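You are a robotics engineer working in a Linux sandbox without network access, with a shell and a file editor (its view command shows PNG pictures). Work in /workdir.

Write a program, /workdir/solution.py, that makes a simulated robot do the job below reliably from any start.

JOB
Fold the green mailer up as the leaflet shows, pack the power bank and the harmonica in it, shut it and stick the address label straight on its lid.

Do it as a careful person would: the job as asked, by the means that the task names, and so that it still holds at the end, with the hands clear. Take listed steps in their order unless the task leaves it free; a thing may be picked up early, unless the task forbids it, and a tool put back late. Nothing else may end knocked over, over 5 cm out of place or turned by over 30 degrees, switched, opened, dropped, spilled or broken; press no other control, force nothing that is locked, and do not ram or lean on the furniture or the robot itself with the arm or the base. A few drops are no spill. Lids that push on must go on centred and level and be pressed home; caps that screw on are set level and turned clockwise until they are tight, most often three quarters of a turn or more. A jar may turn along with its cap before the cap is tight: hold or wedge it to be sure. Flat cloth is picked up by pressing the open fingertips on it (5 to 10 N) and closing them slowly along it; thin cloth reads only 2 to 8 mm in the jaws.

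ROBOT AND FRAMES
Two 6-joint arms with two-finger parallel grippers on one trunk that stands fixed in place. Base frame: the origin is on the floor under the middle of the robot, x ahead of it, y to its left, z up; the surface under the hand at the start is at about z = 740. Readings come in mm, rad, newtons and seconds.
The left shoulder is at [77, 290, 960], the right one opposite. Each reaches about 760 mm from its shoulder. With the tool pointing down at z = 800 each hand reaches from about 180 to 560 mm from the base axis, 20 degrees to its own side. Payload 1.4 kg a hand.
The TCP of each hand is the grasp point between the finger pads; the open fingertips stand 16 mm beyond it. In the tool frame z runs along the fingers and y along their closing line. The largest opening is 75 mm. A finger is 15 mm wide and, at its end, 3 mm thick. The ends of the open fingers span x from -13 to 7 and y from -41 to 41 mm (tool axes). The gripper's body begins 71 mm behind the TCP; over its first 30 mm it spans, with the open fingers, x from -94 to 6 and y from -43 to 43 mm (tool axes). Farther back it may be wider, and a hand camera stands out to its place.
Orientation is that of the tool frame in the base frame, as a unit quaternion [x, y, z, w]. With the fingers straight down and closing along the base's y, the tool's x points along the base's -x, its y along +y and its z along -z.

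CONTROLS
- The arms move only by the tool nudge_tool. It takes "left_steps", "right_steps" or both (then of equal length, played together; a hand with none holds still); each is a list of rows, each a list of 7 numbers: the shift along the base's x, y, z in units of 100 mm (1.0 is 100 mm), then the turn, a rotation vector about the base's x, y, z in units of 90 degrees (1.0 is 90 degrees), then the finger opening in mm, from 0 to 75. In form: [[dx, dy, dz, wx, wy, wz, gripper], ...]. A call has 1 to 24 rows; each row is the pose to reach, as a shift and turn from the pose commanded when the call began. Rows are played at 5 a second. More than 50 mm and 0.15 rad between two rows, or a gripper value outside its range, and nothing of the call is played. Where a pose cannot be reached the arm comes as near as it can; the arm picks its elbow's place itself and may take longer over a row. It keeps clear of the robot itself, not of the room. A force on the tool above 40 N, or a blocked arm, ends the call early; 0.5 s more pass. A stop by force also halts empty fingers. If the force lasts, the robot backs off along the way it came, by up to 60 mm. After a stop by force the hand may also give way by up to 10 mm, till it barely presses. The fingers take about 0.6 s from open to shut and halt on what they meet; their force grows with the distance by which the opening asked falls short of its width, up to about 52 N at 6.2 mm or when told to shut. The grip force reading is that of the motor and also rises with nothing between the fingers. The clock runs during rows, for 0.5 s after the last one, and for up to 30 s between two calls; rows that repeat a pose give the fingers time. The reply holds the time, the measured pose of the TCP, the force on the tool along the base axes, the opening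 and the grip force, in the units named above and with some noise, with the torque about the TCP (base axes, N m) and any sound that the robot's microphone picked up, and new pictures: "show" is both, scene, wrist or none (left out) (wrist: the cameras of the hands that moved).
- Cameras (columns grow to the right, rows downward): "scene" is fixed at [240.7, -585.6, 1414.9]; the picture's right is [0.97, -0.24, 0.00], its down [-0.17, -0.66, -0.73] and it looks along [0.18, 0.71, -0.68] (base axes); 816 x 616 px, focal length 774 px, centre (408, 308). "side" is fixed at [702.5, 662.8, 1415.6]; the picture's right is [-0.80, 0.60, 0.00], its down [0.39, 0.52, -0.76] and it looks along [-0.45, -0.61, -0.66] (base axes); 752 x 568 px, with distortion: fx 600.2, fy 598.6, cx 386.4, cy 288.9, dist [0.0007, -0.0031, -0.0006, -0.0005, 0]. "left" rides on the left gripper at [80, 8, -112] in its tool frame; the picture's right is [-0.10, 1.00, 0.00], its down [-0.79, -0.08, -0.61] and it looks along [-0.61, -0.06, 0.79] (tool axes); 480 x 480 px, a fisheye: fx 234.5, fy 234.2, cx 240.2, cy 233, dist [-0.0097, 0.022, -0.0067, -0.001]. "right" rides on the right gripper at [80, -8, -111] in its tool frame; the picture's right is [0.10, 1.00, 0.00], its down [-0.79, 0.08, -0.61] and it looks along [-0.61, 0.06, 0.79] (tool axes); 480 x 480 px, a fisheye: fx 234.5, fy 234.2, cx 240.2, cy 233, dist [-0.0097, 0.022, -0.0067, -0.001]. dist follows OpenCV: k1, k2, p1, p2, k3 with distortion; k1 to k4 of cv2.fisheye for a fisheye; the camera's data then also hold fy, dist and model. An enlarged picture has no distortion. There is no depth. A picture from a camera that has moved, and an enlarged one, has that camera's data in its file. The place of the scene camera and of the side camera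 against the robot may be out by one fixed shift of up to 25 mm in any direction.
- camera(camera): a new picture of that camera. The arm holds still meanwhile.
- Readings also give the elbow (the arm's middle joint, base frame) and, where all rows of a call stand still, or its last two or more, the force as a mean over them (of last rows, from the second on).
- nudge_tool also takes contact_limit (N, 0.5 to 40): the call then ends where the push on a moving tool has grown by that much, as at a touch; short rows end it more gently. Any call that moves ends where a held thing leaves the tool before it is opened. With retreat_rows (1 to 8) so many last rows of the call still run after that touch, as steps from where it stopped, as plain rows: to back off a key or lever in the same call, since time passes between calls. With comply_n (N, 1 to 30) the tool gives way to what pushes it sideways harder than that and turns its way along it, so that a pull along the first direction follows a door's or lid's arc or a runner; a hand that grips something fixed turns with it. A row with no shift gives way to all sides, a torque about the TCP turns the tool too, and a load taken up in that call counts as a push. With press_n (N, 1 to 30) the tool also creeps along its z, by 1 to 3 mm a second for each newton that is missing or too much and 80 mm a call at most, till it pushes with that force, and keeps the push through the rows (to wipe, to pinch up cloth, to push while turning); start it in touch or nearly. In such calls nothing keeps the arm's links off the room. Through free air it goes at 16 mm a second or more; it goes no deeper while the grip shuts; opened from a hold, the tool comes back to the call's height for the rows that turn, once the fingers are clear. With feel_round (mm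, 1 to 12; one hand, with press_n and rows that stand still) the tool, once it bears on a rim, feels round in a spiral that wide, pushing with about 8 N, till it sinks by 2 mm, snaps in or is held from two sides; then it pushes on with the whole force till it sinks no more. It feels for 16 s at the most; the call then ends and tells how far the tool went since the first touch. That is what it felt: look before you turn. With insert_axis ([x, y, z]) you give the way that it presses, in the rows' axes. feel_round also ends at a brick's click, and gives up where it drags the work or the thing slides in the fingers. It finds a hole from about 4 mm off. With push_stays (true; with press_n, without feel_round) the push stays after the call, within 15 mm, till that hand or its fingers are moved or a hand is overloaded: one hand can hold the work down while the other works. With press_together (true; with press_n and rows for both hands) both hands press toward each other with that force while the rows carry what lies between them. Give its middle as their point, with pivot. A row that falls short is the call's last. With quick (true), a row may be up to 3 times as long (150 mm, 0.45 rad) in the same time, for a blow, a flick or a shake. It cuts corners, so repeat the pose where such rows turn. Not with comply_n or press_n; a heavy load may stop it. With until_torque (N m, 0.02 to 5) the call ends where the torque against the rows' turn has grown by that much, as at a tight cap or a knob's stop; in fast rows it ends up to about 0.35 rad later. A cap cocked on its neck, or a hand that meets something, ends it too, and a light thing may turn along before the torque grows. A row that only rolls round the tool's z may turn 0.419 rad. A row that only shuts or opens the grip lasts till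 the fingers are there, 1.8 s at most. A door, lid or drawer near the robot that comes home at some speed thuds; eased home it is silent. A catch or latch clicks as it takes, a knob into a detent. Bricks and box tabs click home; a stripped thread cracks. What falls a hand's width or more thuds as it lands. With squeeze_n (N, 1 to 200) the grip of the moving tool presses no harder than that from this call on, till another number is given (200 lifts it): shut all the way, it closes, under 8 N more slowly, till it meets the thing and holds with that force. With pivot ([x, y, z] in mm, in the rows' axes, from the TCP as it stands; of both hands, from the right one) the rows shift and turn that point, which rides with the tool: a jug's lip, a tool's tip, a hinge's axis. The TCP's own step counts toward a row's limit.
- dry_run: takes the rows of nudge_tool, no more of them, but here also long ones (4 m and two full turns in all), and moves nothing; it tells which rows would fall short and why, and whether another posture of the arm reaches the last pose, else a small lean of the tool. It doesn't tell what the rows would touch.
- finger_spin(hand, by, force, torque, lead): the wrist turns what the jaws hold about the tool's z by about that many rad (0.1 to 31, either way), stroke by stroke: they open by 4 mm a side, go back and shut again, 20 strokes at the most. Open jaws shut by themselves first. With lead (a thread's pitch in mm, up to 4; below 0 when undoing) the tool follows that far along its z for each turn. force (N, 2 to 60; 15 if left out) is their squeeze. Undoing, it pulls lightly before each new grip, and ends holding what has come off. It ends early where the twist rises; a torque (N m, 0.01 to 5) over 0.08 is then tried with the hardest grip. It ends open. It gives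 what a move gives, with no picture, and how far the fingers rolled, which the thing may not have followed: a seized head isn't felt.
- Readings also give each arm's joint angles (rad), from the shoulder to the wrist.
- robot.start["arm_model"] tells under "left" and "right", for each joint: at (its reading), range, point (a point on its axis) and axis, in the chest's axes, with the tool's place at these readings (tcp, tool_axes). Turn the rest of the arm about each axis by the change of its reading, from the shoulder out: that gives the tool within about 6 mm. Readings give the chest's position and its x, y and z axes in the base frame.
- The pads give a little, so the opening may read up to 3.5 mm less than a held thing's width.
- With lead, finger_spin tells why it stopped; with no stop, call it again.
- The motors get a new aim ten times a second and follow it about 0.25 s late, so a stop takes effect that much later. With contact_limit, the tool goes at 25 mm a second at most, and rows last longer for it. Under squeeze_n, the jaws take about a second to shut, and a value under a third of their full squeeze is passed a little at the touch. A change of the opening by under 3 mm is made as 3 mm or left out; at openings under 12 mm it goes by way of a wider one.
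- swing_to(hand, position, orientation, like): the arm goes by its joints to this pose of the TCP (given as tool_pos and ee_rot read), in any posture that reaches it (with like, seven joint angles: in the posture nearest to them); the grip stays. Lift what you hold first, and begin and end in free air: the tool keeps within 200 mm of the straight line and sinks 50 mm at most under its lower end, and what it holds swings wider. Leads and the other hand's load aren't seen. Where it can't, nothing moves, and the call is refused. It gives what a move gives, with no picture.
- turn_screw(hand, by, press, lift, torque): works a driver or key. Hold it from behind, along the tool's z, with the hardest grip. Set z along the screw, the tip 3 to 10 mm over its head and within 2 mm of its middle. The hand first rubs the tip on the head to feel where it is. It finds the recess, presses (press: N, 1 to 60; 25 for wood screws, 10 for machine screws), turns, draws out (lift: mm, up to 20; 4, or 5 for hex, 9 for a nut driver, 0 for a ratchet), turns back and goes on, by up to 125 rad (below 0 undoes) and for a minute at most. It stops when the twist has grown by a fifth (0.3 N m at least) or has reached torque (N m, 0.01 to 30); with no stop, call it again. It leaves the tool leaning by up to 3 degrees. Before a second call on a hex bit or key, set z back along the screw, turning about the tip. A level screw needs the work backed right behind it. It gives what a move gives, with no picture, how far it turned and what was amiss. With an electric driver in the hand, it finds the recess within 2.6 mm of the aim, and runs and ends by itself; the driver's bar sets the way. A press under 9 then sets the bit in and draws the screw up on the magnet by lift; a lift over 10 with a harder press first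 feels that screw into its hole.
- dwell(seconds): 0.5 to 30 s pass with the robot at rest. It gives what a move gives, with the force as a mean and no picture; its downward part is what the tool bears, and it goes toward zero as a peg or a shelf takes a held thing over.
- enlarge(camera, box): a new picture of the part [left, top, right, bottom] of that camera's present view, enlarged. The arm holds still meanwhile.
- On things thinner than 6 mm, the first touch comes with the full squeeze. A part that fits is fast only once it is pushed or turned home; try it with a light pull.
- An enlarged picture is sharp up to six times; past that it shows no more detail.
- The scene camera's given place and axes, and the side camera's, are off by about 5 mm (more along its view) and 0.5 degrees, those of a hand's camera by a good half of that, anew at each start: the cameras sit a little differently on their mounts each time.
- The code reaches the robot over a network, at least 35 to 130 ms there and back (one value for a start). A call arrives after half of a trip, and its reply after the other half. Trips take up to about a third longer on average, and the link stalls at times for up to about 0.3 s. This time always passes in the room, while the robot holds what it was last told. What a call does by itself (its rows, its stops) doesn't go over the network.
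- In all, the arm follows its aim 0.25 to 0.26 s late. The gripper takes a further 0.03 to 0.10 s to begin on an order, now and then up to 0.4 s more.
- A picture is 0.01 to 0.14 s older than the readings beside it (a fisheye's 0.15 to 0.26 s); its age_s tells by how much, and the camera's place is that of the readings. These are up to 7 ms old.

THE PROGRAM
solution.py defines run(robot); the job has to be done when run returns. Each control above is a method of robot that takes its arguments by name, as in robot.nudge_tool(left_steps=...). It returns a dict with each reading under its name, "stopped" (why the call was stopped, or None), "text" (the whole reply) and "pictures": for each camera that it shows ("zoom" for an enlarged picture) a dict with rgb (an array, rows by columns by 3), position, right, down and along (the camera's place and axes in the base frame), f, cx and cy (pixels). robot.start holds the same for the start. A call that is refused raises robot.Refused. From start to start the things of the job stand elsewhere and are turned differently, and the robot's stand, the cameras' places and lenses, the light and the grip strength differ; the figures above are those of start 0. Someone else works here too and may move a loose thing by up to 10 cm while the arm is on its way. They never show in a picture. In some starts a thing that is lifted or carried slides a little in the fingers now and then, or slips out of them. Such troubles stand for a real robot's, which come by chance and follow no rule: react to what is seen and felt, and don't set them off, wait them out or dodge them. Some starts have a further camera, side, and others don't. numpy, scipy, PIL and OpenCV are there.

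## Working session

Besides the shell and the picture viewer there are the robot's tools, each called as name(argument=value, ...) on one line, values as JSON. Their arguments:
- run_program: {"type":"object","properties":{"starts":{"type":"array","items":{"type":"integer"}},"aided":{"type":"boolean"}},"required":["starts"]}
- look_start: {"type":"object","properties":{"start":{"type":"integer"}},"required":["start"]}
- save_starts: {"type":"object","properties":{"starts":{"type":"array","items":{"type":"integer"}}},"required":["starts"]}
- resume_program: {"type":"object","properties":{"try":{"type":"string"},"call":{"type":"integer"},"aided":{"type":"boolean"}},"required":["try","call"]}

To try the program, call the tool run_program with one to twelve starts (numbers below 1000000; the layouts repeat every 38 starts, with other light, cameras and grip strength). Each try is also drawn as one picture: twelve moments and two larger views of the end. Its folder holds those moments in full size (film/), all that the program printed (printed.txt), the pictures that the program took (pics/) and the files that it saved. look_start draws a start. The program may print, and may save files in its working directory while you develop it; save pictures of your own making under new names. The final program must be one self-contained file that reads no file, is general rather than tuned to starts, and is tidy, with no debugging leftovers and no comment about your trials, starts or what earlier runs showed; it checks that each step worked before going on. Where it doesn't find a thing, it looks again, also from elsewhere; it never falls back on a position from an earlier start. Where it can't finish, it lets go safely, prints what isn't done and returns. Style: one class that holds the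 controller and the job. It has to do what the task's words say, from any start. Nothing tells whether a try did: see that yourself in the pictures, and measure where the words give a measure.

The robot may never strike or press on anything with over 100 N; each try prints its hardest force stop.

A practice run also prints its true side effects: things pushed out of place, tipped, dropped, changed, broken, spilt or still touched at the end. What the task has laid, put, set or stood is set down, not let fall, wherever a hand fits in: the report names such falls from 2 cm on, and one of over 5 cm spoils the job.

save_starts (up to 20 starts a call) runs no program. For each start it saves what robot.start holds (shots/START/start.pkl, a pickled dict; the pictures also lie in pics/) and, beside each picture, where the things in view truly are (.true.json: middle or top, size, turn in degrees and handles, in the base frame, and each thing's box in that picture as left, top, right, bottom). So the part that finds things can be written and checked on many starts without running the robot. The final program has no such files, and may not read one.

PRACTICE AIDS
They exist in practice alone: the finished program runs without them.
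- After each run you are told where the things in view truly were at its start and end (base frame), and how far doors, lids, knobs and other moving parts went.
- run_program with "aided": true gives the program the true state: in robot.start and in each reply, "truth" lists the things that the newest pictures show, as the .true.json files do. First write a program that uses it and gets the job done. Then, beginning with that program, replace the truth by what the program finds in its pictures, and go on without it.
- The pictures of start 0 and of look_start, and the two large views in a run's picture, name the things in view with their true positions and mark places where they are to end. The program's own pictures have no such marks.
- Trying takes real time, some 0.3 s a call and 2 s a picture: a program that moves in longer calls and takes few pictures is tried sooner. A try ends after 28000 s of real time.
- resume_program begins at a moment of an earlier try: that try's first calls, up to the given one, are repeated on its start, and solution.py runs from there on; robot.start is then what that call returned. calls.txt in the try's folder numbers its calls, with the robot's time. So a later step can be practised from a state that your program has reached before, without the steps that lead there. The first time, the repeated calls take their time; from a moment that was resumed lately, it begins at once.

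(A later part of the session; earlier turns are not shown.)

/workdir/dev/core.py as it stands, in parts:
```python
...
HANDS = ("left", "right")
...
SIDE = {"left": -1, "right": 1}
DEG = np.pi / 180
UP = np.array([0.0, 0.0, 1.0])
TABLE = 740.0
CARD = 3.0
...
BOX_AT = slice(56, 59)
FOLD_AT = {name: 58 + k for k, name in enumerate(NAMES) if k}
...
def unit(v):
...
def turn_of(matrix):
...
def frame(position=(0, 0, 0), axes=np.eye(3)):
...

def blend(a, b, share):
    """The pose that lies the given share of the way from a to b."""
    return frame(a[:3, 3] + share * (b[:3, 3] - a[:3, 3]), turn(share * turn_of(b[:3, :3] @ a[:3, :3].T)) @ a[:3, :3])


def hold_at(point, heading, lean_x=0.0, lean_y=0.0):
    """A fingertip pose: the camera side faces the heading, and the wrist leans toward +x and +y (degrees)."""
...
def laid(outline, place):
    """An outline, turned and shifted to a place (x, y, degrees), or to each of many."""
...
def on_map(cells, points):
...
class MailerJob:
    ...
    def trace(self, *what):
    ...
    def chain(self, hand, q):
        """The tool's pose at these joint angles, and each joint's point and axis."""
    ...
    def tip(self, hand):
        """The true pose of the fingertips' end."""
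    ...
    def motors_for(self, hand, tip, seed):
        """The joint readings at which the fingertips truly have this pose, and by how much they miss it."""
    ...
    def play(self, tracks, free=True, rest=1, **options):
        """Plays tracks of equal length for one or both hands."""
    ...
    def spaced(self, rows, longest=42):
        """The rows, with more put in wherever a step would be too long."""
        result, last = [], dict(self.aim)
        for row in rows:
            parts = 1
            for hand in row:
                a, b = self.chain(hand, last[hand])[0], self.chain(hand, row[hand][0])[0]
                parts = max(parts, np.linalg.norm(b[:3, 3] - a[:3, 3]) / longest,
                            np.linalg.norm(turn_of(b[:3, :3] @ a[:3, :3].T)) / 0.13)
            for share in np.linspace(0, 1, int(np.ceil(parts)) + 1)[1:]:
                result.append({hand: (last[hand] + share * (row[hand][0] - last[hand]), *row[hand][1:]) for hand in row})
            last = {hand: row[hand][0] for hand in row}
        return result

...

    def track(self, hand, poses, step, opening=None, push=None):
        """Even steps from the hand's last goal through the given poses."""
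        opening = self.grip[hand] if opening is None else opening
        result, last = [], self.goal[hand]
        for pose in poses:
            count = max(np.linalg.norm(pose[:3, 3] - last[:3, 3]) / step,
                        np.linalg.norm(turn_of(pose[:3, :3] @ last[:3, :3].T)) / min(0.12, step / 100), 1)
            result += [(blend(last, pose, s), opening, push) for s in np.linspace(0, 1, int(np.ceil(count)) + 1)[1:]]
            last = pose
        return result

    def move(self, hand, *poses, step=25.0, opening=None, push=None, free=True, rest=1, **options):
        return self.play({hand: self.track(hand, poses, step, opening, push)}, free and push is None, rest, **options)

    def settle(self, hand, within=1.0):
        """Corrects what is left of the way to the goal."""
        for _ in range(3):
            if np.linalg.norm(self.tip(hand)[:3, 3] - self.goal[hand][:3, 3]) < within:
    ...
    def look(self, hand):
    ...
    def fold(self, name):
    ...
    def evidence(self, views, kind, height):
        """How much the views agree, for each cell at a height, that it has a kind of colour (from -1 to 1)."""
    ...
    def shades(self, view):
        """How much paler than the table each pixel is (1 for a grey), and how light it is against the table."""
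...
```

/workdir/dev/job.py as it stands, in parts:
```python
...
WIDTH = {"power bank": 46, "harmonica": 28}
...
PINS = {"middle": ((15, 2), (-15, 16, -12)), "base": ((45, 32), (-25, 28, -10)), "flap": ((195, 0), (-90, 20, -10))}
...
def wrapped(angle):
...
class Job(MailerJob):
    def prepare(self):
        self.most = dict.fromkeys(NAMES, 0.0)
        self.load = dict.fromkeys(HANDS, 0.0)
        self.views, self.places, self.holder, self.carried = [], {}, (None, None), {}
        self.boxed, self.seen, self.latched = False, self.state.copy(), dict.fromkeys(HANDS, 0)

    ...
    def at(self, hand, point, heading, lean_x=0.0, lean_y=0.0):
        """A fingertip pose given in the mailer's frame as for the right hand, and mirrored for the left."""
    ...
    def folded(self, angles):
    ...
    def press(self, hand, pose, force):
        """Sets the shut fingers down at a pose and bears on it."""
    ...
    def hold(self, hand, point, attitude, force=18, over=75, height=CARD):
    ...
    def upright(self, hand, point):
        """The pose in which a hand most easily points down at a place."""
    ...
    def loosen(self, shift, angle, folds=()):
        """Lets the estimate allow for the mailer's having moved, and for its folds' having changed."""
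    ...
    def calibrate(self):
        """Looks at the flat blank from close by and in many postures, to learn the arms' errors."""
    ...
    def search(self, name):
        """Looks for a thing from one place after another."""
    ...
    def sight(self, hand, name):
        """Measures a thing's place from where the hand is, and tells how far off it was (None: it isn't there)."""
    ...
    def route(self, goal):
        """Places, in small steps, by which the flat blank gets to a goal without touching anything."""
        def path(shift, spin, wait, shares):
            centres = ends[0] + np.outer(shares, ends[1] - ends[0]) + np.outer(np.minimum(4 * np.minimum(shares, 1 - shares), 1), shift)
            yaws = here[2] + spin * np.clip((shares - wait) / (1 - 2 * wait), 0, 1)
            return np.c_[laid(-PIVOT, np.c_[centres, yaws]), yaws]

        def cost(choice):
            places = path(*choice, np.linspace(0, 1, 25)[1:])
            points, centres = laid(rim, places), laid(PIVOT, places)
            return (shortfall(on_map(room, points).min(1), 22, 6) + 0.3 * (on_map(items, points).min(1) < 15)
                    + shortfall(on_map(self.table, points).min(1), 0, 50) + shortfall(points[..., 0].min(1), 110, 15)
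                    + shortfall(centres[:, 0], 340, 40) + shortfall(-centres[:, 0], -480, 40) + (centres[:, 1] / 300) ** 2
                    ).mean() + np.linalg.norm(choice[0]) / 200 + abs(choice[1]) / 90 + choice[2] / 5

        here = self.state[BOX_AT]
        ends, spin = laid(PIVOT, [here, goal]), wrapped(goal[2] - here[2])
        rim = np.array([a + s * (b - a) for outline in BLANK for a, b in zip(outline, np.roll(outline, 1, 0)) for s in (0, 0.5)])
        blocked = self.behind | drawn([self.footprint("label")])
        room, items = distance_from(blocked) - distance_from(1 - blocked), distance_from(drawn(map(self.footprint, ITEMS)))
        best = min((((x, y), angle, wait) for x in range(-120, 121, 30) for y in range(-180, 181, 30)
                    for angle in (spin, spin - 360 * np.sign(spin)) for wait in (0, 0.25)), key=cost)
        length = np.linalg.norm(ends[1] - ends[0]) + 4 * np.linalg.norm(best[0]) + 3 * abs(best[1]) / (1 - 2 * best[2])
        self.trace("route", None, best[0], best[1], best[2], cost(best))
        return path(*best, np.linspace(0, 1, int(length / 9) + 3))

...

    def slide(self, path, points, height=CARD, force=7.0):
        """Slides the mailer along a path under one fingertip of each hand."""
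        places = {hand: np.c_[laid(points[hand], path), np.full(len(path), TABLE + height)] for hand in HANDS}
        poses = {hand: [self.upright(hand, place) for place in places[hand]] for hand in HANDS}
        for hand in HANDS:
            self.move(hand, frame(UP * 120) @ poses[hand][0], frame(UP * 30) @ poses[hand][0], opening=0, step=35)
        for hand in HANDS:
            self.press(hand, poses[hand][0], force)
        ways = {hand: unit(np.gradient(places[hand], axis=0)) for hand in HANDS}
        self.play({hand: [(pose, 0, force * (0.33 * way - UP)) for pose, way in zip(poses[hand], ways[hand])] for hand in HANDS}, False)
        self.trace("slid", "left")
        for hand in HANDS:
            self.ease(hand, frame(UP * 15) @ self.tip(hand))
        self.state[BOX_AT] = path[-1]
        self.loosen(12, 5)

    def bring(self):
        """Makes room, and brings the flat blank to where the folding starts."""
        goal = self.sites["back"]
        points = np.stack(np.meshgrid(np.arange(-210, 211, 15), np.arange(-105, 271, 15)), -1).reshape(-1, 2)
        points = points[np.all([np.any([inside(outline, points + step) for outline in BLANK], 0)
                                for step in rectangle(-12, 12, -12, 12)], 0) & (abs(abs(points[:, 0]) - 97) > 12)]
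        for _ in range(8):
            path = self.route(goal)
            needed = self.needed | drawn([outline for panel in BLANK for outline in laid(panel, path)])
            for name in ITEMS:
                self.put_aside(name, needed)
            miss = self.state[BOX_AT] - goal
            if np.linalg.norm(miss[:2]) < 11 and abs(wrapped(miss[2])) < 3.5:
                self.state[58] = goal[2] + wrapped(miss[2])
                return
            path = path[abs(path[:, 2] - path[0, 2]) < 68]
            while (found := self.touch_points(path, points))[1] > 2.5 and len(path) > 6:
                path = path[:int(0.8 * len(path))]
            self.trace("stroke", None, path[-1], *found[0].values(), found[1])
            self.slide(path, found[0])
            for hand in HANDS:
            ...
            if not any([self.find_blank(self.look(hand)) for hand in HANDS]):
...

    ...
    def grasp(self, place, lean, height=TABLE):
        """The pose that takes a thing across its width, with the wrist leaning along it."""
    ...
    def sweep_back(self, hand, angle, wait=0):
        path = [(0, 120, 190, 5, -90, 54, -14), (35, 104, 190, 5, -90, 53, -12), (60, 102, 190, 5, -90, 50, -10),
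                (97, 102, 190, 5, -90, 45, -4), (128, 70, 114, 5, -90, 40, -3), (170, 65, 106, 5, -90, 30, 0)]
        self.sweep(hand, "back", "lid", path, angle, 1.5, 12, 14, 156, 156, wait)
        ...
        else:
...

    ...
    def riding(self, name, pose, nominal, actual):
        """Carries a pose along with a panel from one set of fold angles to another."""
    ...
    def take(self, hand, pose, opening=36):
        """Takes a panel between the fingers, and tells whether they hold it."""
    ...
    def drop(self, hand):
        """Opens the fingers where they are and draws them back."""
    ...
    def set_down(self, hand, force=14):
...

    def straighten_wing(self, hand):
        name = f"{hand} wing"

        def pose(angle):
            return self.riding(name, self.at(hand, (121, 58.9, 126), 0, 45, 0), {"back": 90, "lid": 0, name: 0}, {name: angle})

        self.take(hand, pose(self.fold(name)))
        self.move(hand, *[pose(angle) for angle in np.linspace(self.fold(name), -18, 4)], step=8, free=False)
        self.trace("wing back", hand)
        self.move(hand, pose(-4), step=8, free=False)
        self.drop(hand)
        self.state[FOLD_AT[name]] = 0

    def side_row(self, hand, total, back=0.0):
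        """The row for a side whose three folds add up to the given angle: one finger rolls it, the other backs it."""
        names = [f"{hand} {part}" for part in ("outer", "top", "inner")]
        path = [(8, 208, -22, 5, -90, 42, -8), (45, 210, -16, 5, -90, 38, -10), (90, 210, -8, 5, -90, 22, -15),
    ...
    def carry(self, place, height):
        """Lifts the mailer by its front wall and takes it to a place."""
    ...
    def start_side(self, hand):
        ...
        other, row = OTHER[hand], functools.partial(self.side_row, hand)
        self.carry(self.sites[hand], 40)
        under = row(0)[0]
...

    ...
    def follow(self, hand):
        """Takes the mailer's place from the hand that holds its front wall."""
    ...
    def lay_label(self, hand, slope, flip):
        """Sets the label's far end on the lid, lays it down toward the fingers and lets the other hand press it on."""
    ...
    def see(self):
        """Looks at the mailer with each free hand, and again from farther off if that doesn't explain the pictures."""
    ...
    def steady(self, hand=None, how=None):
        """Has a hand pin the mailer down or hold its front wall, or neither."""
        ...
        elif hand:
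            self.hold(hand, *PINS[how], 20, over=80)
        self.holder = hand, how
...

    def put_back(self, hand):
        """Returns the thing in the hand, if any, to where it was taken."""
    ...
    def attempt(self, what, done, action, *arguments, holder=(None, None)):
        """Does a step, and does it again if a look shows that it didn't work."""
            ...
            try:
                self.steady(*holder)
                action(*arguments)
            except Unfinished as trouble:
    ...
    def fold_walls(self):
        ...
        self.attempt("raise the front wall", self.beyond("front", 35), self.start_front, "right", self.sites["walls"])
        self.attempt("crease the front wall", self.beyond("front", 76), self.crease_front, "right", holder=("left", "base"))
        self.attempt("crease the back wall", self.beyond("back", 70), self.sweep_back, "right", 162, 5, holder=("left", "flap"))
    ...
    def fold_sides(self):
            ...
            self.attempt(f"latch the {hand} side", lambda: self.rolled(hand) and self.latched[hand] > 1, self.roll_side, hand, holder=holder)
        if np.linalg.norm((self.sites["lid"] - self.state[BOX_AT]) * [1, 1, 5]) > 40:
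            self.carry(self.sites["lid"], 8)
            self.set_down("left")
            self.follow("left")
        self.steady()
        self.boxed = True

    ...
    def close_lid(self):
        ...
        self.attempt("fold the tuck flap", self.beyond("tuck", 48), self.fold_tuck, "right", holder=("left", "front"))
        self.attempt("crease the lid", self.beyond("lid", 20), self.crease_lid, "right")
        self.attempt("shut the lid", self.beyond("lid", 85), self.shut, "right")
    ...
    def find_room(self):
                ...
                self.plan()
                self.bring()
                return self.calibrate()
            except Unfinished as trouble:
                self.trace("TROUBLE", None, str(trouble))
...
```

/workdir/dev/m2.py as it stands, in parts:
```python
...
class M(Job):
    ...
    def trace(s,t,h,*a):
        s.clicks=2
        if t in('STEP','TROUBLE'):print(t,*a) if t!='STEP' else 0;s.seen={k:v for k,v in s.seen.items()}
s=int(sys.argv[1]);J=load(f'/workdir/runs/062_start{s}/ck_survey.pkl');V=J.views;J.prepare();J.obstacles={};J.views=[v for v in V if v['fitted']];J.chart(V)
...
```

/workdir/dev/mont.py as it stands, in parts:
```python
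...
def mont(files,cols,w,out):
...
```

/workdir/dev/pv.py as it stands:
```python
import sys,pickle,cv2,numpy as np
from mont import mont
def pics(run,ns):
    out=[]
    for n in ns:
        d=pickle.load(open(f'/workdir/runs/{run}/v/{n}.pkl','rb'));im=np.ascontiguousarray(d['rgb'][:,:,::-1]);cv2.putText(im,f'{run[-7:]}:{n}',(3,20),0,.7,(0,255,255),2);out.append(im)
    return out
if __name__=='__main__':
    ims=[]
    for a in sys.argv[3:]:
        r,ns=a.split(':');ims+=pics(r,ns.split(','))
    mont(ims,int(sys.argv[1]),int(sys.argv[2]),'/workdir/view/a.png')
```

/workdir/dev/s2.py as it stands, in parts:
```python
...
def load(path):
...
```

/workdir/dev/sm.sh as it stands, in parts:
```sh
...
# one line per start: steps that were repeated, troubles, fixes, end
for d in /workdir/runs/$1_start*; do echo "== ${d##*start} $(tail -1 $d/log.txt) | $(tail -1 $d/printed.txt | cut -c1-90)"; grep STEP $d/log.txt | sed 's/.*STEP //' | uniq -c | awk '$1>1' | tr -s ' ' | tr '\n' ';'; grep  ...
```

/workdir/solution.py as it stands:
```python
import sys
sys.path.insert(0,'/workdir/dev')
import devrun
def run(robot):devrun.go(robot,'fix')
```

```bash
cd /workdir/dev; export OMP_NUM_THREADS=1 OPENBLAS_NUM_THREADS=1; cat > ed.py <<'E'
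class F:
    def __init__(s,p):s.p='/workdir/dev/'+p;s.t=open(s.p).read()
    def r(s,a,b):
        assert s.t.count(a)==1,(s.t.count(a),a[:70]);s.t=s.t.replace(a,b);return s
    def m(s,name,new):
        """replace a whole method"""
        import re
        a=s.t.index(f'    def {name}(');m=re.search(r'\n\n?(    def |    # ----|class |def )',s.t[a+8:]);b=a+8+m.start() if m else len(s.t)-1
        while True:
            m2=re.search(r'\n\n(    def |    # ----|\nclass |\ndef )',s.t[a+8:]);b=a+8+m2.start() if m2 else len(s.t)-1;break
        s.t=s.t[:a]+new.strip('\n')+s.t[b:];return s
    def w(s):open(s.p,'w').write(s.t)
E
python - <<'E'
from ed import F
c=F('core.py')
c.m('track','''
    def track(self, hand, poses, step, opening=None, push=None):
        """Even steps from the hand's last goal through the given poses. In a wide turn the hand turns as its joints lead it."""
        opening = self.grip[hand] if opening is None else opening
        result, last = [], self.goal[hand]
        for pose in poses:
            stops = [pose]
            if angle_between(last, pose) > 60 * DEG:
                first, _ = self.motors_for(hand, last, self.joints[hand])
                way = self.motors_for(hand, pose, first)[0] - first
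                stops[:0] = [frame(blend(last, pose, s)[:3, 3], self.chain(hand, first + s * way)[0][:3, :3]) for s in (0.25, 0.5, 0.75)]
            for stop in stops:
                count = max(np.linalg.norm(stop[:3, 3] - last[:3, 3]) / step, angle_between(last, stop) / min(0.12, step / 100), 1)
                result += [(blend(last, stop, s), opening, push) for s in np.linspace(0, 1, int(np.ceil(count)) + 1)[1:]]
                last = stop
        return result
''')
c.r('''def blend(a, b, share):''','''def angle_between(a, b):
    return np.linalg.norm(turn_of(b[:3, :3] @ a[:3, :3].T))


def blend(a, b, share):''')
c.r('''np.linalg.norm(b[:3, 3] - a[:3, 3]) / longest,
                            np.linalg.norm(turn_of(b[:3, :3] @ a[:3, :3].T)) / 0.13)''','''np.linalg.norm(b[:3, 3] - a[:3, 3]) / longest, angle_between(a, b) / 0.13)''')
c.w()
j=F('job.py')
j.m('slide','''
    def slide(self, path, points, height=CARD, force=7.0):
        """Slides the mailer along a path under one fingertip of each hand."""
        places = {hand: np.c_[laid(points[hand], path), np.full(len(path), TABLE + height)] for hand in HANDS}
        poses, pulls = {hand: [self.upright(hand, place) for place in places[hand]] for hand in HANDS}, {}
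        for hand in HANDS:
            self.move(hand, frame(UP * 120) @ poses[hand][0], frame(UP * 30) @ poses[hand][0], opening=0, step=35)
        for hand in HANDS:
            self.press(hand, poses[hand][0], force)
            poses[hand] = frame((self.tip(hand)[:3, 3] - places[hand][0]) * [1, 1, 0]) @ poses[hand]
            pulls[hand] = 0.33 * force * unit(np.gradient(places[hand], axis=0))
        for _ in range(5):
            self.play({hand: [(pose, 0, pull - force * UP) for pose, pull in zip(poses[hand], pulls[hand])] for hand in HANDS}, False)
            misses = {hand: (poses[hand][-1] - self.tip(hand))[:3, 3] * [1, 1, 0] for hand in HANDS}
            self.trace("slid", "left", *misses.values())
            if np.linalg.norm(list(misses.values()), axis=1).max() < 3:
                break
            for hand in HANDS:
                poses[hand], pulls[hand] = poses[hand][-1:], [np.clip(pulls[hand][-1] + 0.15 * misses[hand], -0.6 * force, 0.6 * force)]
        self.play({hand: [(self.tip(hand), 0, -force * share * UP) for share in (1, 0.5, 0)]
                   + [(frame(UP * z) @ self.tip(hand), 0, None) for z in (5, 15)] for hand in HANDS}, False)
        self.load = dict.fromkeys(HANDS, 0.0)
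        self.state[BOX_AT] = path[-1]
        self.loosen(12, 5)
''')
j.r('''        best = min((((x, y), angle, wait) for x in range(-120, 121, 30) for y in range(-180, 181, 30)
                    for angle in (spin, spin - 360 * np.sign(spin)) for wait in (0, 0.25)), key=cost)''','''        size = min((np.linalg.norm(ends[1] - ends[0]) + 4 * abs(spin)) / 250, 1) ** 2
        best = min((((x * size, y * size), angle, wait) for x in range(-120, 121, 30) for y in range(-180, 181, 30)
                    for angle in (spin, spin - 360 * np.sign(spin)) for wait in (0, 0.25)), key=cost)''')
j.r('''        for _ in range(8):
            path = self.route(goal)''','''        for slack in (12, 12, 12, 14, 16, 18, 20, 23, 26, 30):
            path = self.route(goal)''')
j.r('''if np.linalg.norm(miss[:2]) < 11 and abs(wrapped(miss[2])) < 3.5:''','''if np.linalg.norm(miss[:2]) < slack and abs(wrapped(miss[2])) < 0.3 * slack:''')
j.r('''(97, 102, 190, 5, -90, 45, -4), (128, 70, 114, 5, -90, 40, -3), (170, 65, 106, 5, -90, 30, 0)]''',
'''(97, 102, 190, 5, -90, 45, -4), (128, 70, 185, 5, -90, 40, -3), (144, 65, 112, 5, -90, 35, -2),
                (170, 65, 106, 5, -90, 30, 0)]''')
j.m('straighten_wing','''
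    def straighten_wing(self, hand):
        """Bends a wing back into the plane of the lid, which leans forward meanwhile to keep the wrist in its range."""
        names, grip = ("back", "lid", f"{hand} wing"), self.at(hand, (121, 58.9, 126), 0, 38, 0)

        def pose(angles):
            return self.riding(names[2], grip, dict(zip(names, (90, 0, 0))), dict(zip(names, angles)))

        start = [self.fold(name) for name in names]
        if self.take(hand, pose(start)):
            self.move(hand, *map(pose, np.linspace(start, (90, 9, -18), 4)), step=8, free=False)
            self.trace("wing back", hand)
            self.move(hand, pose((max(start[0], 80), 0, -4)), step=8, free=False)
            self.state[FOLD_AT[names[2]]] = 0
        self.drop(hand)
''')
j.r('''    def put_back(self, hand):''','''    def bring_home(self, hand):
        """Carries the mailer by its front wall to where the present stage is done, if it is too far from there."""
        if self.home is not None and np.linalg.norm((self.home - self.state[BOX_AT]) * [1, 1, 4]) > 32:
            self.steady(hand, "front")
            self.carry(self.home, 8)
            self.set_down(hand)
            self.follow(hand)
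            self.trace("brought home", hand)
            self.see()

    def put_back(self, hand):''')
j.r('''                self.steady(*holder)
                action(*arguments)''','''                self.bring_home(holder[0] or "left")
                self.steady(*holder)
                action(*arguments)''')
j.r('''        self.attempt("crease the front wall"''','''        self.home = self.sites["walls"]
        self.attempt("crease the front wall"''')
j.r('''        self.carry(self.sites[hand], 40)''','''        self.home = self.sites[hand]
        self.carry(self.home, 40)''')
j.r('''        if np.linalg.norm((self.sites["lid"] - self.state[BOX_AT]) * [1, 1, 5]) > 40:
            self.carry(self.sites["lid"], 8)
            self.set_down("left")
            self.follow("left")
        self.steady()
        self.boxed = True''','''        self.home = self.sites["lid"]
        self.bring_home("left")
        self.steady()
        self.boxed = True''')
j.r('''        self.attempt("crease the lid",''','''        self.bring_home("left")
        self.home = None
        self.attempt("crease the lid",''')
j.r('''self.boxed, self.seen, self.latched = False, self.state.copy(), dict.fromkeys(HANDS, 0)''','''self.boxed, self.home, self.seen, self.latched = False, None, self.state.copy(), dict.fromkeys(HANDS, 0)''')
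j.r('''                self.bring()
                return self.calibrate()''','''                self.bring()
                self.calibrate()
                return self.bring()''')
j.r('''self.hold(hand, *PINS[how], 20, over=80)''','''self.hold(hand, *PINS[how], 24 if how == "flap" else 20, over=80)''')
j.w()
E
sed -i 's/J.views=\[v for v in V if v\[.fitted.\]\];J.chart(V)/J.views=[v for v in V if v["fitted"]];J.chart(V)/' m2.py; sed -i 's/s.seen={k:v for k,v in s.seen.items()}/pass/' m2.py; for s in 0 33; do echo == $s; python m2.py $s 2>&1 | cut -c1-110 | grep "sweep_back\|straighten\|Error\|TROUBLE\|Stopped\|mailer\|line\|put_aside\|bring" | head -20; done
```

```text
== 0
  bring:432 leaned -5 ('r',[180.0,0.0,11.0])
  sweep_back:585 l:left wing -5 ([-16,6,-36],[103,160,86])
  sweep_back:585 r:lid -5 ([-85,-36,-81],[102,48,132])
  sweep_back:585 r:tuck -11 ([-81,-17,-182],[102,48,132])
  sweep_back:585 r:right wing -4 ([-21,-4,-28],[104,170,72])
  straighten_wing:711 l:left wing -4 ([2,-4,-28],[121,56,126])
The mailer is folded, packed, shut and labelled.
== 33
  sweep_back:585 l:left wing -5 ([-16,6,-36],[103,160,86])
  sweep_back:585 r:lid -5 ([-85,-36,-81],[102,48,132])
  sweep_back:585 r:tuck -19 ([-75,-26,-182],[102,48,132])
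  sweep_back:585 r:right wing -4 ([-21,-4,-28],[104,170,72])
  straighten_wing:711 l:left wing -4 ([2,-4,-28],[121,56,126])
The mailer is folded, packed, shut and labelled.
```

```bash
cd /workdir; for s in 47 69 72; do echo == $s; awk '/STEP/{st=$0;sub(/.*STEP /,"",st)} /NOTE/{print st" | "$0}' runs/064_start$s/log.txt | sed 's/out of reach, approached as far as the arm can//; s/the commanded pose is now.*//' | cut -c1-170; done; awk '/STEP fold the right wing/{on=1} /STEP fold the tuck/{on=0} on' runs/064_start47/log.txt | grep -v "^    " | cut -c1-210
```

```text
== 47
raise the front wall | #197 t372 NOTE ['stopped in row 3 (right hand): the held thing left the tool; 
latch the right side | #491 t871 NOTE ['stopped in row 4 (right hand): the held thing left the tool; 
pack the power bank | #524 t921 NOTE ['stopped in row 4 (left hand): the held thing left the tool; 
== 69
latch the left side | #422 t784 NOTE ['stopped in row 4 (left hand): the held thing left the tool; 
latch the left side | #429 t792 NOTE ['stopped in row 2 (left hand): the held thing left the tool; 
== 72
#601 t1039 STEP fold the right wing
#608 see [404.2   2.0 -88.6] moved [-0.5  0.8 -0.2] {lid:-2,Rwing:-2,Lwing:91} 0.96 [136, 133] ERR [ 3.2  2.0 -0.1] 
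#612 taken 2.7 err [ 1.1 -1.9 -1.8] {Lwing:93} box(2, -3, 1, 1)
#615 see [402.9   4.0 -88.3] moved [-1.4  2.0  0.4] {tuck:2,Lwing:91} 0.97 [99] ERR [1.9 4.0 0.2] 
#628 wing rolled err [-14.2   5.5  14.9] {Rwing:18,lid:8,Lwing:93} box(4, -4, -1, 1)
#629 wing pinched 9.7 err [0.1 3.5 3.3] {Rwing:20,lid:7,Lwing:93} box(4, -4, -1, 1)
#631 wing free err [-0.5  3.2 -2.3] {Rwing:16,Lwing:93,lid:3} box(6, -7, -3, 0)
#633 see [397.7   1.4 -90.7] moved [-5.2 -2.6 -2.4] {lid:2,tuck:2,Rwing:12,Lwing:91} 0.95 [93] ERR [1.7 3.4 0.4] 
#633 t1091 STEP fold the right wing
#643 wing rolled err [-2.1  3.4  0.9] {Rwing:164} box(2, -1, 1, 0)
#644 wing pinched 8.6 err [-0.1  2.0  1.7] {Rwing:171} box(2, -1, 1, 0)
#646 wing free err [ 0.9 -0.2 -2.6] {Rwing:94,Lwing:93} box(2, -1, 1, 0)
#648 see [399.7   2.5 -90.2] moved [2.0 1.1 0.5] {Rwing:90,Lwing:91} 0.97 [122] ERR [2.7 3.5 0.1] 
```

```bash
cd /workdir; for s in 47 69; do awk '/STEP/{on=($0~/fold the (left|right) wing/);n+=on} on&&n<=2' runs/064_start$s/log.txt | grep -v "see\|pinched\|free" | sed 's/Lwing:9[0-9],*//' | cut -c1-110 | awk '/STEP/{k=0} k++<9'; done
```

```text
#576 t997 STEP fold the left wing
#580 taken 2.5 err [-1.8  1.9  1.7] {} box(2, 0, 1, 1)
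     -2.28 -8.0 2.5 err [-0.2 -8.3 -9.1] {Lwing:9,lid:2} box(1, -2, 1, 0)
     13.72 -3.7 1.06 err [-0.4 -3.9 -6.3] {Lwing:13,lid:3} box(1, -2, 1, 0)
     29.72 2.52 0.39 err [ 0.8  2.3 -3.9] {Lwing:15,lid:4} box(1, -2, 1, 1)
     49.0 8.46 0.85 err [ 5.7  6.3 -3.9] {Lwing:19,lid:5} box(1, -2, 1, 1)
     49.0 3.72 2.37 err [ 3.9  1.1 -4.2] {Lwing:27,lid:5} box(1, -2, 1, 1)
     77.0 7.32 3.04 err [ 5.7  7.6 -1.8] {Lwing:52,lid:6} box(1, -3, 1, 2)
     77.0 6.09 4.36 err [ 5.0  5.5 -2.4] {Lwing:54,lid:7} box(1, -3, 1, 2)
#601 t1039 STEP fold the right wing
#612 taken 2.7 err [ 1.1 -1.9 -1.8] {} box(2, -3, 1, 1)
     -3.85 -7.88 2.5 err [-2.4 -8.4 -9.9] {Rwing:5,lid:3} box(4, -2, -1, 0)
     12.15 -2.98 1.08 err [-1.2 -3.0 -6.7] {Rwing:7,lid:4} box(4, -2, -1, 0)
     28.15 2.85 0.54 err [ 0.5  2.8 -5.6] {Rwing:10,lid:7} box(4, -2, -1, 1)
     49.0 9.07 1.06 err [ 4.7  8.3 -4.6] {Rwing:13,lid:8} box(4, -3, -1, 1)
     49.0 6.72 2.69 err [ 3.5  6.1 -4.3] {Rwing:14,lid:7} box(4, -3, -1, 1)
     49.0 4.37 3.9 err [ 2.6  3.5 -3.9] {Rwing:16,lid:8} box(4, -3, -1, 2)
     77.0 8.65 4.69 err [ 6.0 12.4 -2.4] {Rwing:28,lid:8} box(4, -4, -1, 2)
#585 t1067 STEP fold the left wing
#591 taken 2.5 err [-0.5  1.3  0.4] {} box(1, -2, 0, 0)
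     -0.31 -9.58 2.5 err [ -1.7 -10.1  -7.9] {Lwing:11,lid:2} box(-1, -2, 0, 0)
     15.69 -1.73 0.78 err [-1.4 -1.6 -4.0] {Lwing:13,lid:3} box(-1, -2, 0, 0)
     31.69 0.88 0.46 err [ 0.3  0.6 -3.3] {Lwing:17,lid:5} box(-1, -2, 0, 0)
     49.0 7.61 0.62 err [ 4.6  6.1 -3.2] {Lwing:23,lid:4} box(-1, -3, 0, 0)
     49.0 3.71 1.99 err [ 3.3  1.7 -3.2] {Lwing:29,lid:4} box(-1, -3, 1, 1)
     77.0 7.79 2.66 err [ 6.0  8.7 -2.8] {Lwing:53,lid:4} box(-1, -3, 1, 1)
     77.0 6.64 4.06 err [ 4.9  8.3 -2.6] {Lwing:55,lid:4} box(-1, -3, 1, 1)
#612 t1115 STEP fold the right wing
#623 taken 2.7 err [ 0.0 -0.6 -0.8] {} box(1, -2, 0, 0)
     -1.41 -9.8 2.5 err [ -2.1 -10.1  -7.6] {Rwing:6,lid:4} box(2, -4, 0, 0)
     14.59 -0.19 0.74 err [-1.3 -0.0 -4.2] {Rwing:7,lid:4} box(2, -4, 0, 0)
     30.59 2.41 0.7 err [ 0.6  2.3 -3.1] {Rwing:10,lid:5} box(2, -4, -1, 1)
     49.0 8.41 1.13 err [ 4.0  8.2 -1.9] {Rwing:12,lid:7} box(2, -4, -1, 1)
     49.0 6.09 2.65 err [ 3.4  5.3 -1.8] {Rwing:14,lid:6} box(3, -5, -1, 1)
     49.0 3.32 3.75 err [ 2.6  2.0 -1.7] {Rwing:16,lid:7} box(3, -5, -1, 2)
     77.0 1.21 4.34 err [-2.2 15.0  5.5] {Rwing:11,lid:8} box(3, -6, -1, 2)
```

```bash
cd /workdir; awk '/STEP pack the power/{on=1} /STEP fold the left wing/{on=0} on' runs/064_start47/log.txt | cut -c1-150|head -24; awk '/STEP pack the harm/{on=1} /STEP fold the left wing/{on=0} on' runs/064_start69/log.txt | cut -c1-150 | head -22; cd dev; python pv.py 4 300 064_start47:530 064_start69:530,537,557
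```

```text
#516 t908 STEP pack the power bank
#518 t912 power bank 0.75 [-1.0 -0.9 -0.9 -1.0  0.4  0.3  0.5  0.2]
  sight power bank 2.5 [4.0 7.4 0.2]
#521 t915 power bank 0.67 [-1.7 -1.8 -1.7 -1.7 -0.2 -0.4 -0.2 -0.4]
  sight power bank 3.4 [1.1 5.6 0.0]
#524 t921 NOTE ['stopped in row 4 (left hand): the held thing left the tool; the commanded pose is now the measured one']
#525 gripped 0.0 err [1.5 8.4 6.7] {} box(2, -4, 1, 0)
#530 t927 power bank 0.79 [508.0 420.0  48.0]
#530 t927 power bank 0.75 [-1.3 -1.2 -1.2 -1.3  0.2  0.1  0.2  0.1]
  sight power bank 26.3 [3.4 7.1 0.0]
#533 t930 power bank 0.78 [-1.1 -1.0 -1.0 -1.1  0.1  0.1  0.2  0.0]
  sight power bank 1.1 [ 3.5  6.0 -0.3]
#536 t934 power bank 0.68 [-1.4 -1.1 -1.2 -1.3 -0.1 -0.2  0.0 -0.2]
  sight power bank 1.0 [ 3.0  6.9 -0.3]
#539 gripped 45.4 err [1.3 3.7 2.9] {} box(2, -4, 1, 0)
#546 laid 45.4 err [ 4.9 -5.2 -1.6] {} box(2, -4, 1, 0)
#554 see [398.8   3.0 -89.9] moved [ 0.7  0.6 -0.3] {tuck:2} 0.97 [114, 137] ERR [ 2.8  2.0 -0.4] 
#554 t961 STEP pack the harmonica
#556 t965 harmonica 0.56 [-0.4 -0.6 -0.8 -0.2  0.1  0.1 -0.0  0.1]
  sight harmonica 5.9 [ 3.8  7.9 -0.4]
#560 t969 harmonica 0.16 [-2.6  2.9  0.0  0.3 -0.3 -0.1  0.2 -0.6]
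  sight harmonica 1.9 [ 2.2  7.0 -1.1]
#563 gripped 27.4 err [4.9 9.6 5.8] {} box(2, -3, 0, 0)
#568 laid 27.4 err [ 1.7 -1.3 -0.2] {} box(2, -3, 0, 0)
#528 t956 STEP pack the harmonica
#530 t961 harmonica 0.5 [ 1.9  1.6 -1.0  4.5  0.6 -0.3 -0.0  0.3]
#530 t961 harmonica 0.82 [532.0 400.0  90.0]
#530 t961 harmonica 0.5 [ 1.9  1.6 -1.0  4.5  0.5 -0.3 -0.0  0.3]
  sight harmonica None [4.0 6.0 0.0]
#533 t967 harmonica 0.27 [604.0 288.0  54.0]
#535 t971 harmonica 0.66 [532.0 396.0  90.0]
#537 t976 harmonica 0.52 [ 1.4  1.5 -2.2  5.1  0.4 -0.7 -0.3  0.1]
#537 t976 harmonica 0.79 [532.0 400.0  90.0]
#537 t976 harmonica 0.52 [ 1.4  1.5 -2.2  5.1  0.4 -0.7 -0.3  0.0]
  sight harmonica None [4.0 6.0 0.0]
#540 t982 harmonica 0.29 [ 740.0 -728.0   12.0]
#542 t986 harmonica 0.6 [532.0 396.0  96.0]
#544 t991 harmonica 0.54 [-2.0 -1.7 -1.9 -1.8 -0.5 -0.4 -0.5 -0.4]
  sight harmonica 8.2 [ 2.0  7.0 -0.2]
#549 t996 harmonica 0.41 [620.0 440.0  90.0]
#549 t996 harmonica 0.19 [0.8 1.2 0.8 1.1 0.4 0.9 0.5 0.9]
  sight harmonica 99.1 [6.4 7.8 0.1]
#550 t998 draw in harmonica 90
#555 t1012 harmonica 0.73 [-0.1 -0.0 -0.1 -0.1  0.1  0.2  0.1  0.2]
  sight harmonica 3.3 [ 4.8  5.5 -0.5]
#557 t1016 harmonica 0.5 [ 1.7  1.7 -1.6  5.0  0.3 -0.4 -0.4  0.3]
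```

View /workdir/view/a.png

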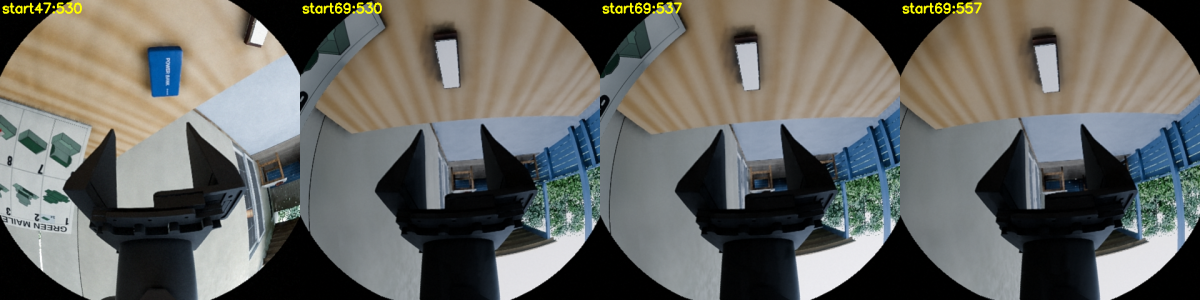

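```bash
cd /workdir/dev; export OMP_NUM_THREADS=1 OPENBLAS_NUM_THREADS=1; python - <<'E'
from ed import F
c=F('core.py')
c.r('''        return place if abs(found - slopes @ step)[good].max() < 4.5 else None''','''        return place if (np.sort(abs(found - slopes @ step)[good])[-3:] < [2.8, 7, 8]).all() else None''')
c.w()
j=F('job.py')
j.r('''            frames = self.folded({name: angle})
            off, *attitude''','''            frames = self.folded({name: angle, "lid": self.fold("lid") + np.interp(angle, [-5, 20, 85, 120], [0, 13, 13, 3])})
            off, *attitude''')
j.r('''[129, 124]) * SIDE[hand], 161, -off]))''','''[131, 124]) * SIDE[hand], 163, -off]))''')
j.r('''return hold_at((*place[:2], height + 5), place[2])''','''return hold_at((*place[:2], height + 3), place[2])''')
j.r('''self.grasp([*place[:2], heading], 35, TABLE + 2)''','''self.grasp([*place[:2], heading], 35, TABLE + 4)''')
j.r('''                self.move(hand, frame(UP * height) @ pose, opening=opening, step=25 if height > 50 else 12, rest=2)
                if height == 45:
                    self.settle(hand, 2)
                off = self.sight(hand, name) if height else 0
                if off is None or height and off > tolerance:
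                    break
            else:
                self.play({hand: [(pose, opening, None) for opening in (WIDTH[name] + 8, WIDTH[name], 0, 0, 0)]}, False)''',
'''                self.move(hand, frame(UP * height) @ pose, opening=opening, step=height / 4, rest=2)
                self.settle(hand, height / 20)
                off = self.sight(hand, name)
                if off is None or off > tolerance:
                    break
            else:
                pose = self.grasp([*self.places[name][:2], heading + wrapped(2 * (self.places[name][2] - heading)) / 2], lean)
                self.move(hand, frame(UP * 8) @ pose, step=12)
                self.settle(hand, 2)
                self.play({hand: [(pose, width, -UP) for width in (opening, opening, WIDTH[name] + 8, WIDTH[name], 0, 0, 0)]}, False)''')
j.r('''((110, 25), (45, 6), (0, None))''','''((110, 25), (45, 7))''')
j.r('''        self.lay_label(hand, 50, flip)
        self.labelled = True
''','''        self.lay_label(hand, 50, flip)
        self.move(hand, self.at(hand, (30, -20, 150), -80, 10, -10), opening=75, rest=3)
        spots = laid(np.dstack(np.meshgrid(np.arange(2, 39, 4), np.arange(-32, 33, 4))), self.state[BOX_AT])
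        cover = on_map(self.evidence([self.look(hand)], "white", TABLE + 58.6), spots).mean()
        self.trace("label cover", None, cover)
        self.labelled = cover > -0.3
''')
j.w()
E
python c5.py | head -6; python m2.py 0 2>&1 | cut -c1-110 | grep "wing\|Error\|TROUBLE\|Stopped\|mailer\|line\|pack\|label" | head -20; python - <<'E'
import sys;sys.path.insert(0,'/workdir/dev')
from c1 import *
from mont import mont
from s2 import load
ims=[]
for s in(18,):
    J=load(f'/workdir/runs/062_start{s}/ck_survey.pkl');V=J.views
    print([ (v['hand'],v['fitted']) for v in V])
    ims+=[np.ascontiguousarray(v['rgb'][:,:,::-1]) for v in V[4:8]]
ims.append(cv2.imread('/workdir/shots/18/pics/000_scene.png'))
mont(ims,5,320,'/workdir/view/a.png')
E
```

```text
power bank 74 none 2 rms [5.3 3.2 0.4] max [18.1 12.7  1.1]
power bank 74 none 4 rms [5.2 3.1 0.4] max [18.2 12.6  1.1]
harmonica 63 none 3 rms [4.4 3.3 0.6] max [8.2 7.8 1.3]
harmonica 63 none 2 rms [4.2 3.3 0.7] max [8.0 7.6 1.6]
label 10 none 0 rms [4.1 3.2 0.7] max [6.8 6.2 2.0]
label 10 none 0 rms [4.1 3.2 0.7] max [6.8 6.2 2.0]
  sweep_back:587 l:left wing -5 ([-16,6,-36],[103,160,86])
  start_front:606 l:left wing -6 ([-4,36,-95],[50,145,30])
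  sweep_back:587 r:right wing -4 ([-21,-4,-28],[104,170,72])
  fold_ears:1167 r:right wing -10 ([-42,39,-182],[62,-44,16])
  fold_ears:1167 l:left wing -10 ([-85,-36,-81],[64,42,16])
  straighten_wing:713 l:left wing -4 ([2,-4,-28],[121,56,126])
  fold_wing:887 l:left wing -4 ([-27,-4,-28],[127,81,105])
  fold_wing:887 r:right wing -4 ([-27,4,-28],[127,81,105])
  fold_tuck:865 r:right wing -9 ([-4,12,-95],[55,107,144])
  File "/workdir/dev/m2.py", line 23, in <module>
  File "/workdir/dev/job.py", line 1221, in run
  File "/workdir/dev/job.py", line 1199, in label_lid
    self.attempt("stick the label on", lambda: self.labelled, self.stick_label, "right")
  File "/workdir/dev/job.py", line 1142, in attempt
  File "/workdir/dev/job.py", line 1042, in stick_label
  File "/workdir/dev/core.py", line 803, in evidence
TypeError: 'int' object is not subscriptable
[('left', True), ('left', False), ('left', False), ('left', False), ('right', True), ('right', False), ('right', True), ('right', True)]
```

View /workdir/view/a.png

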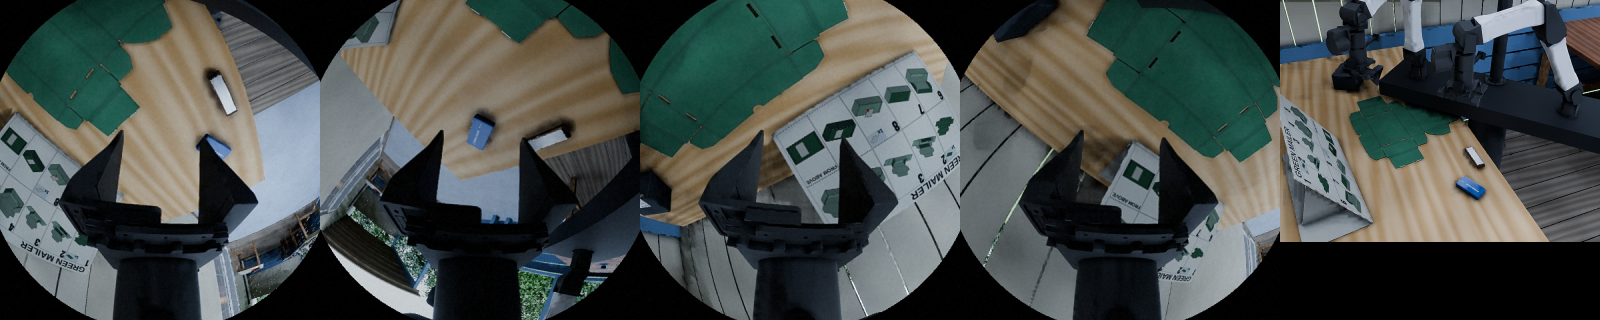

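```bash
cd /workdir; sed -i 's/< \[2.8, 7, 8\]/< [3.6, 7, 8]/' dev/core.py; sed -i "s/'fix'/'see'/" solution.py
```

```text
(no output)
```

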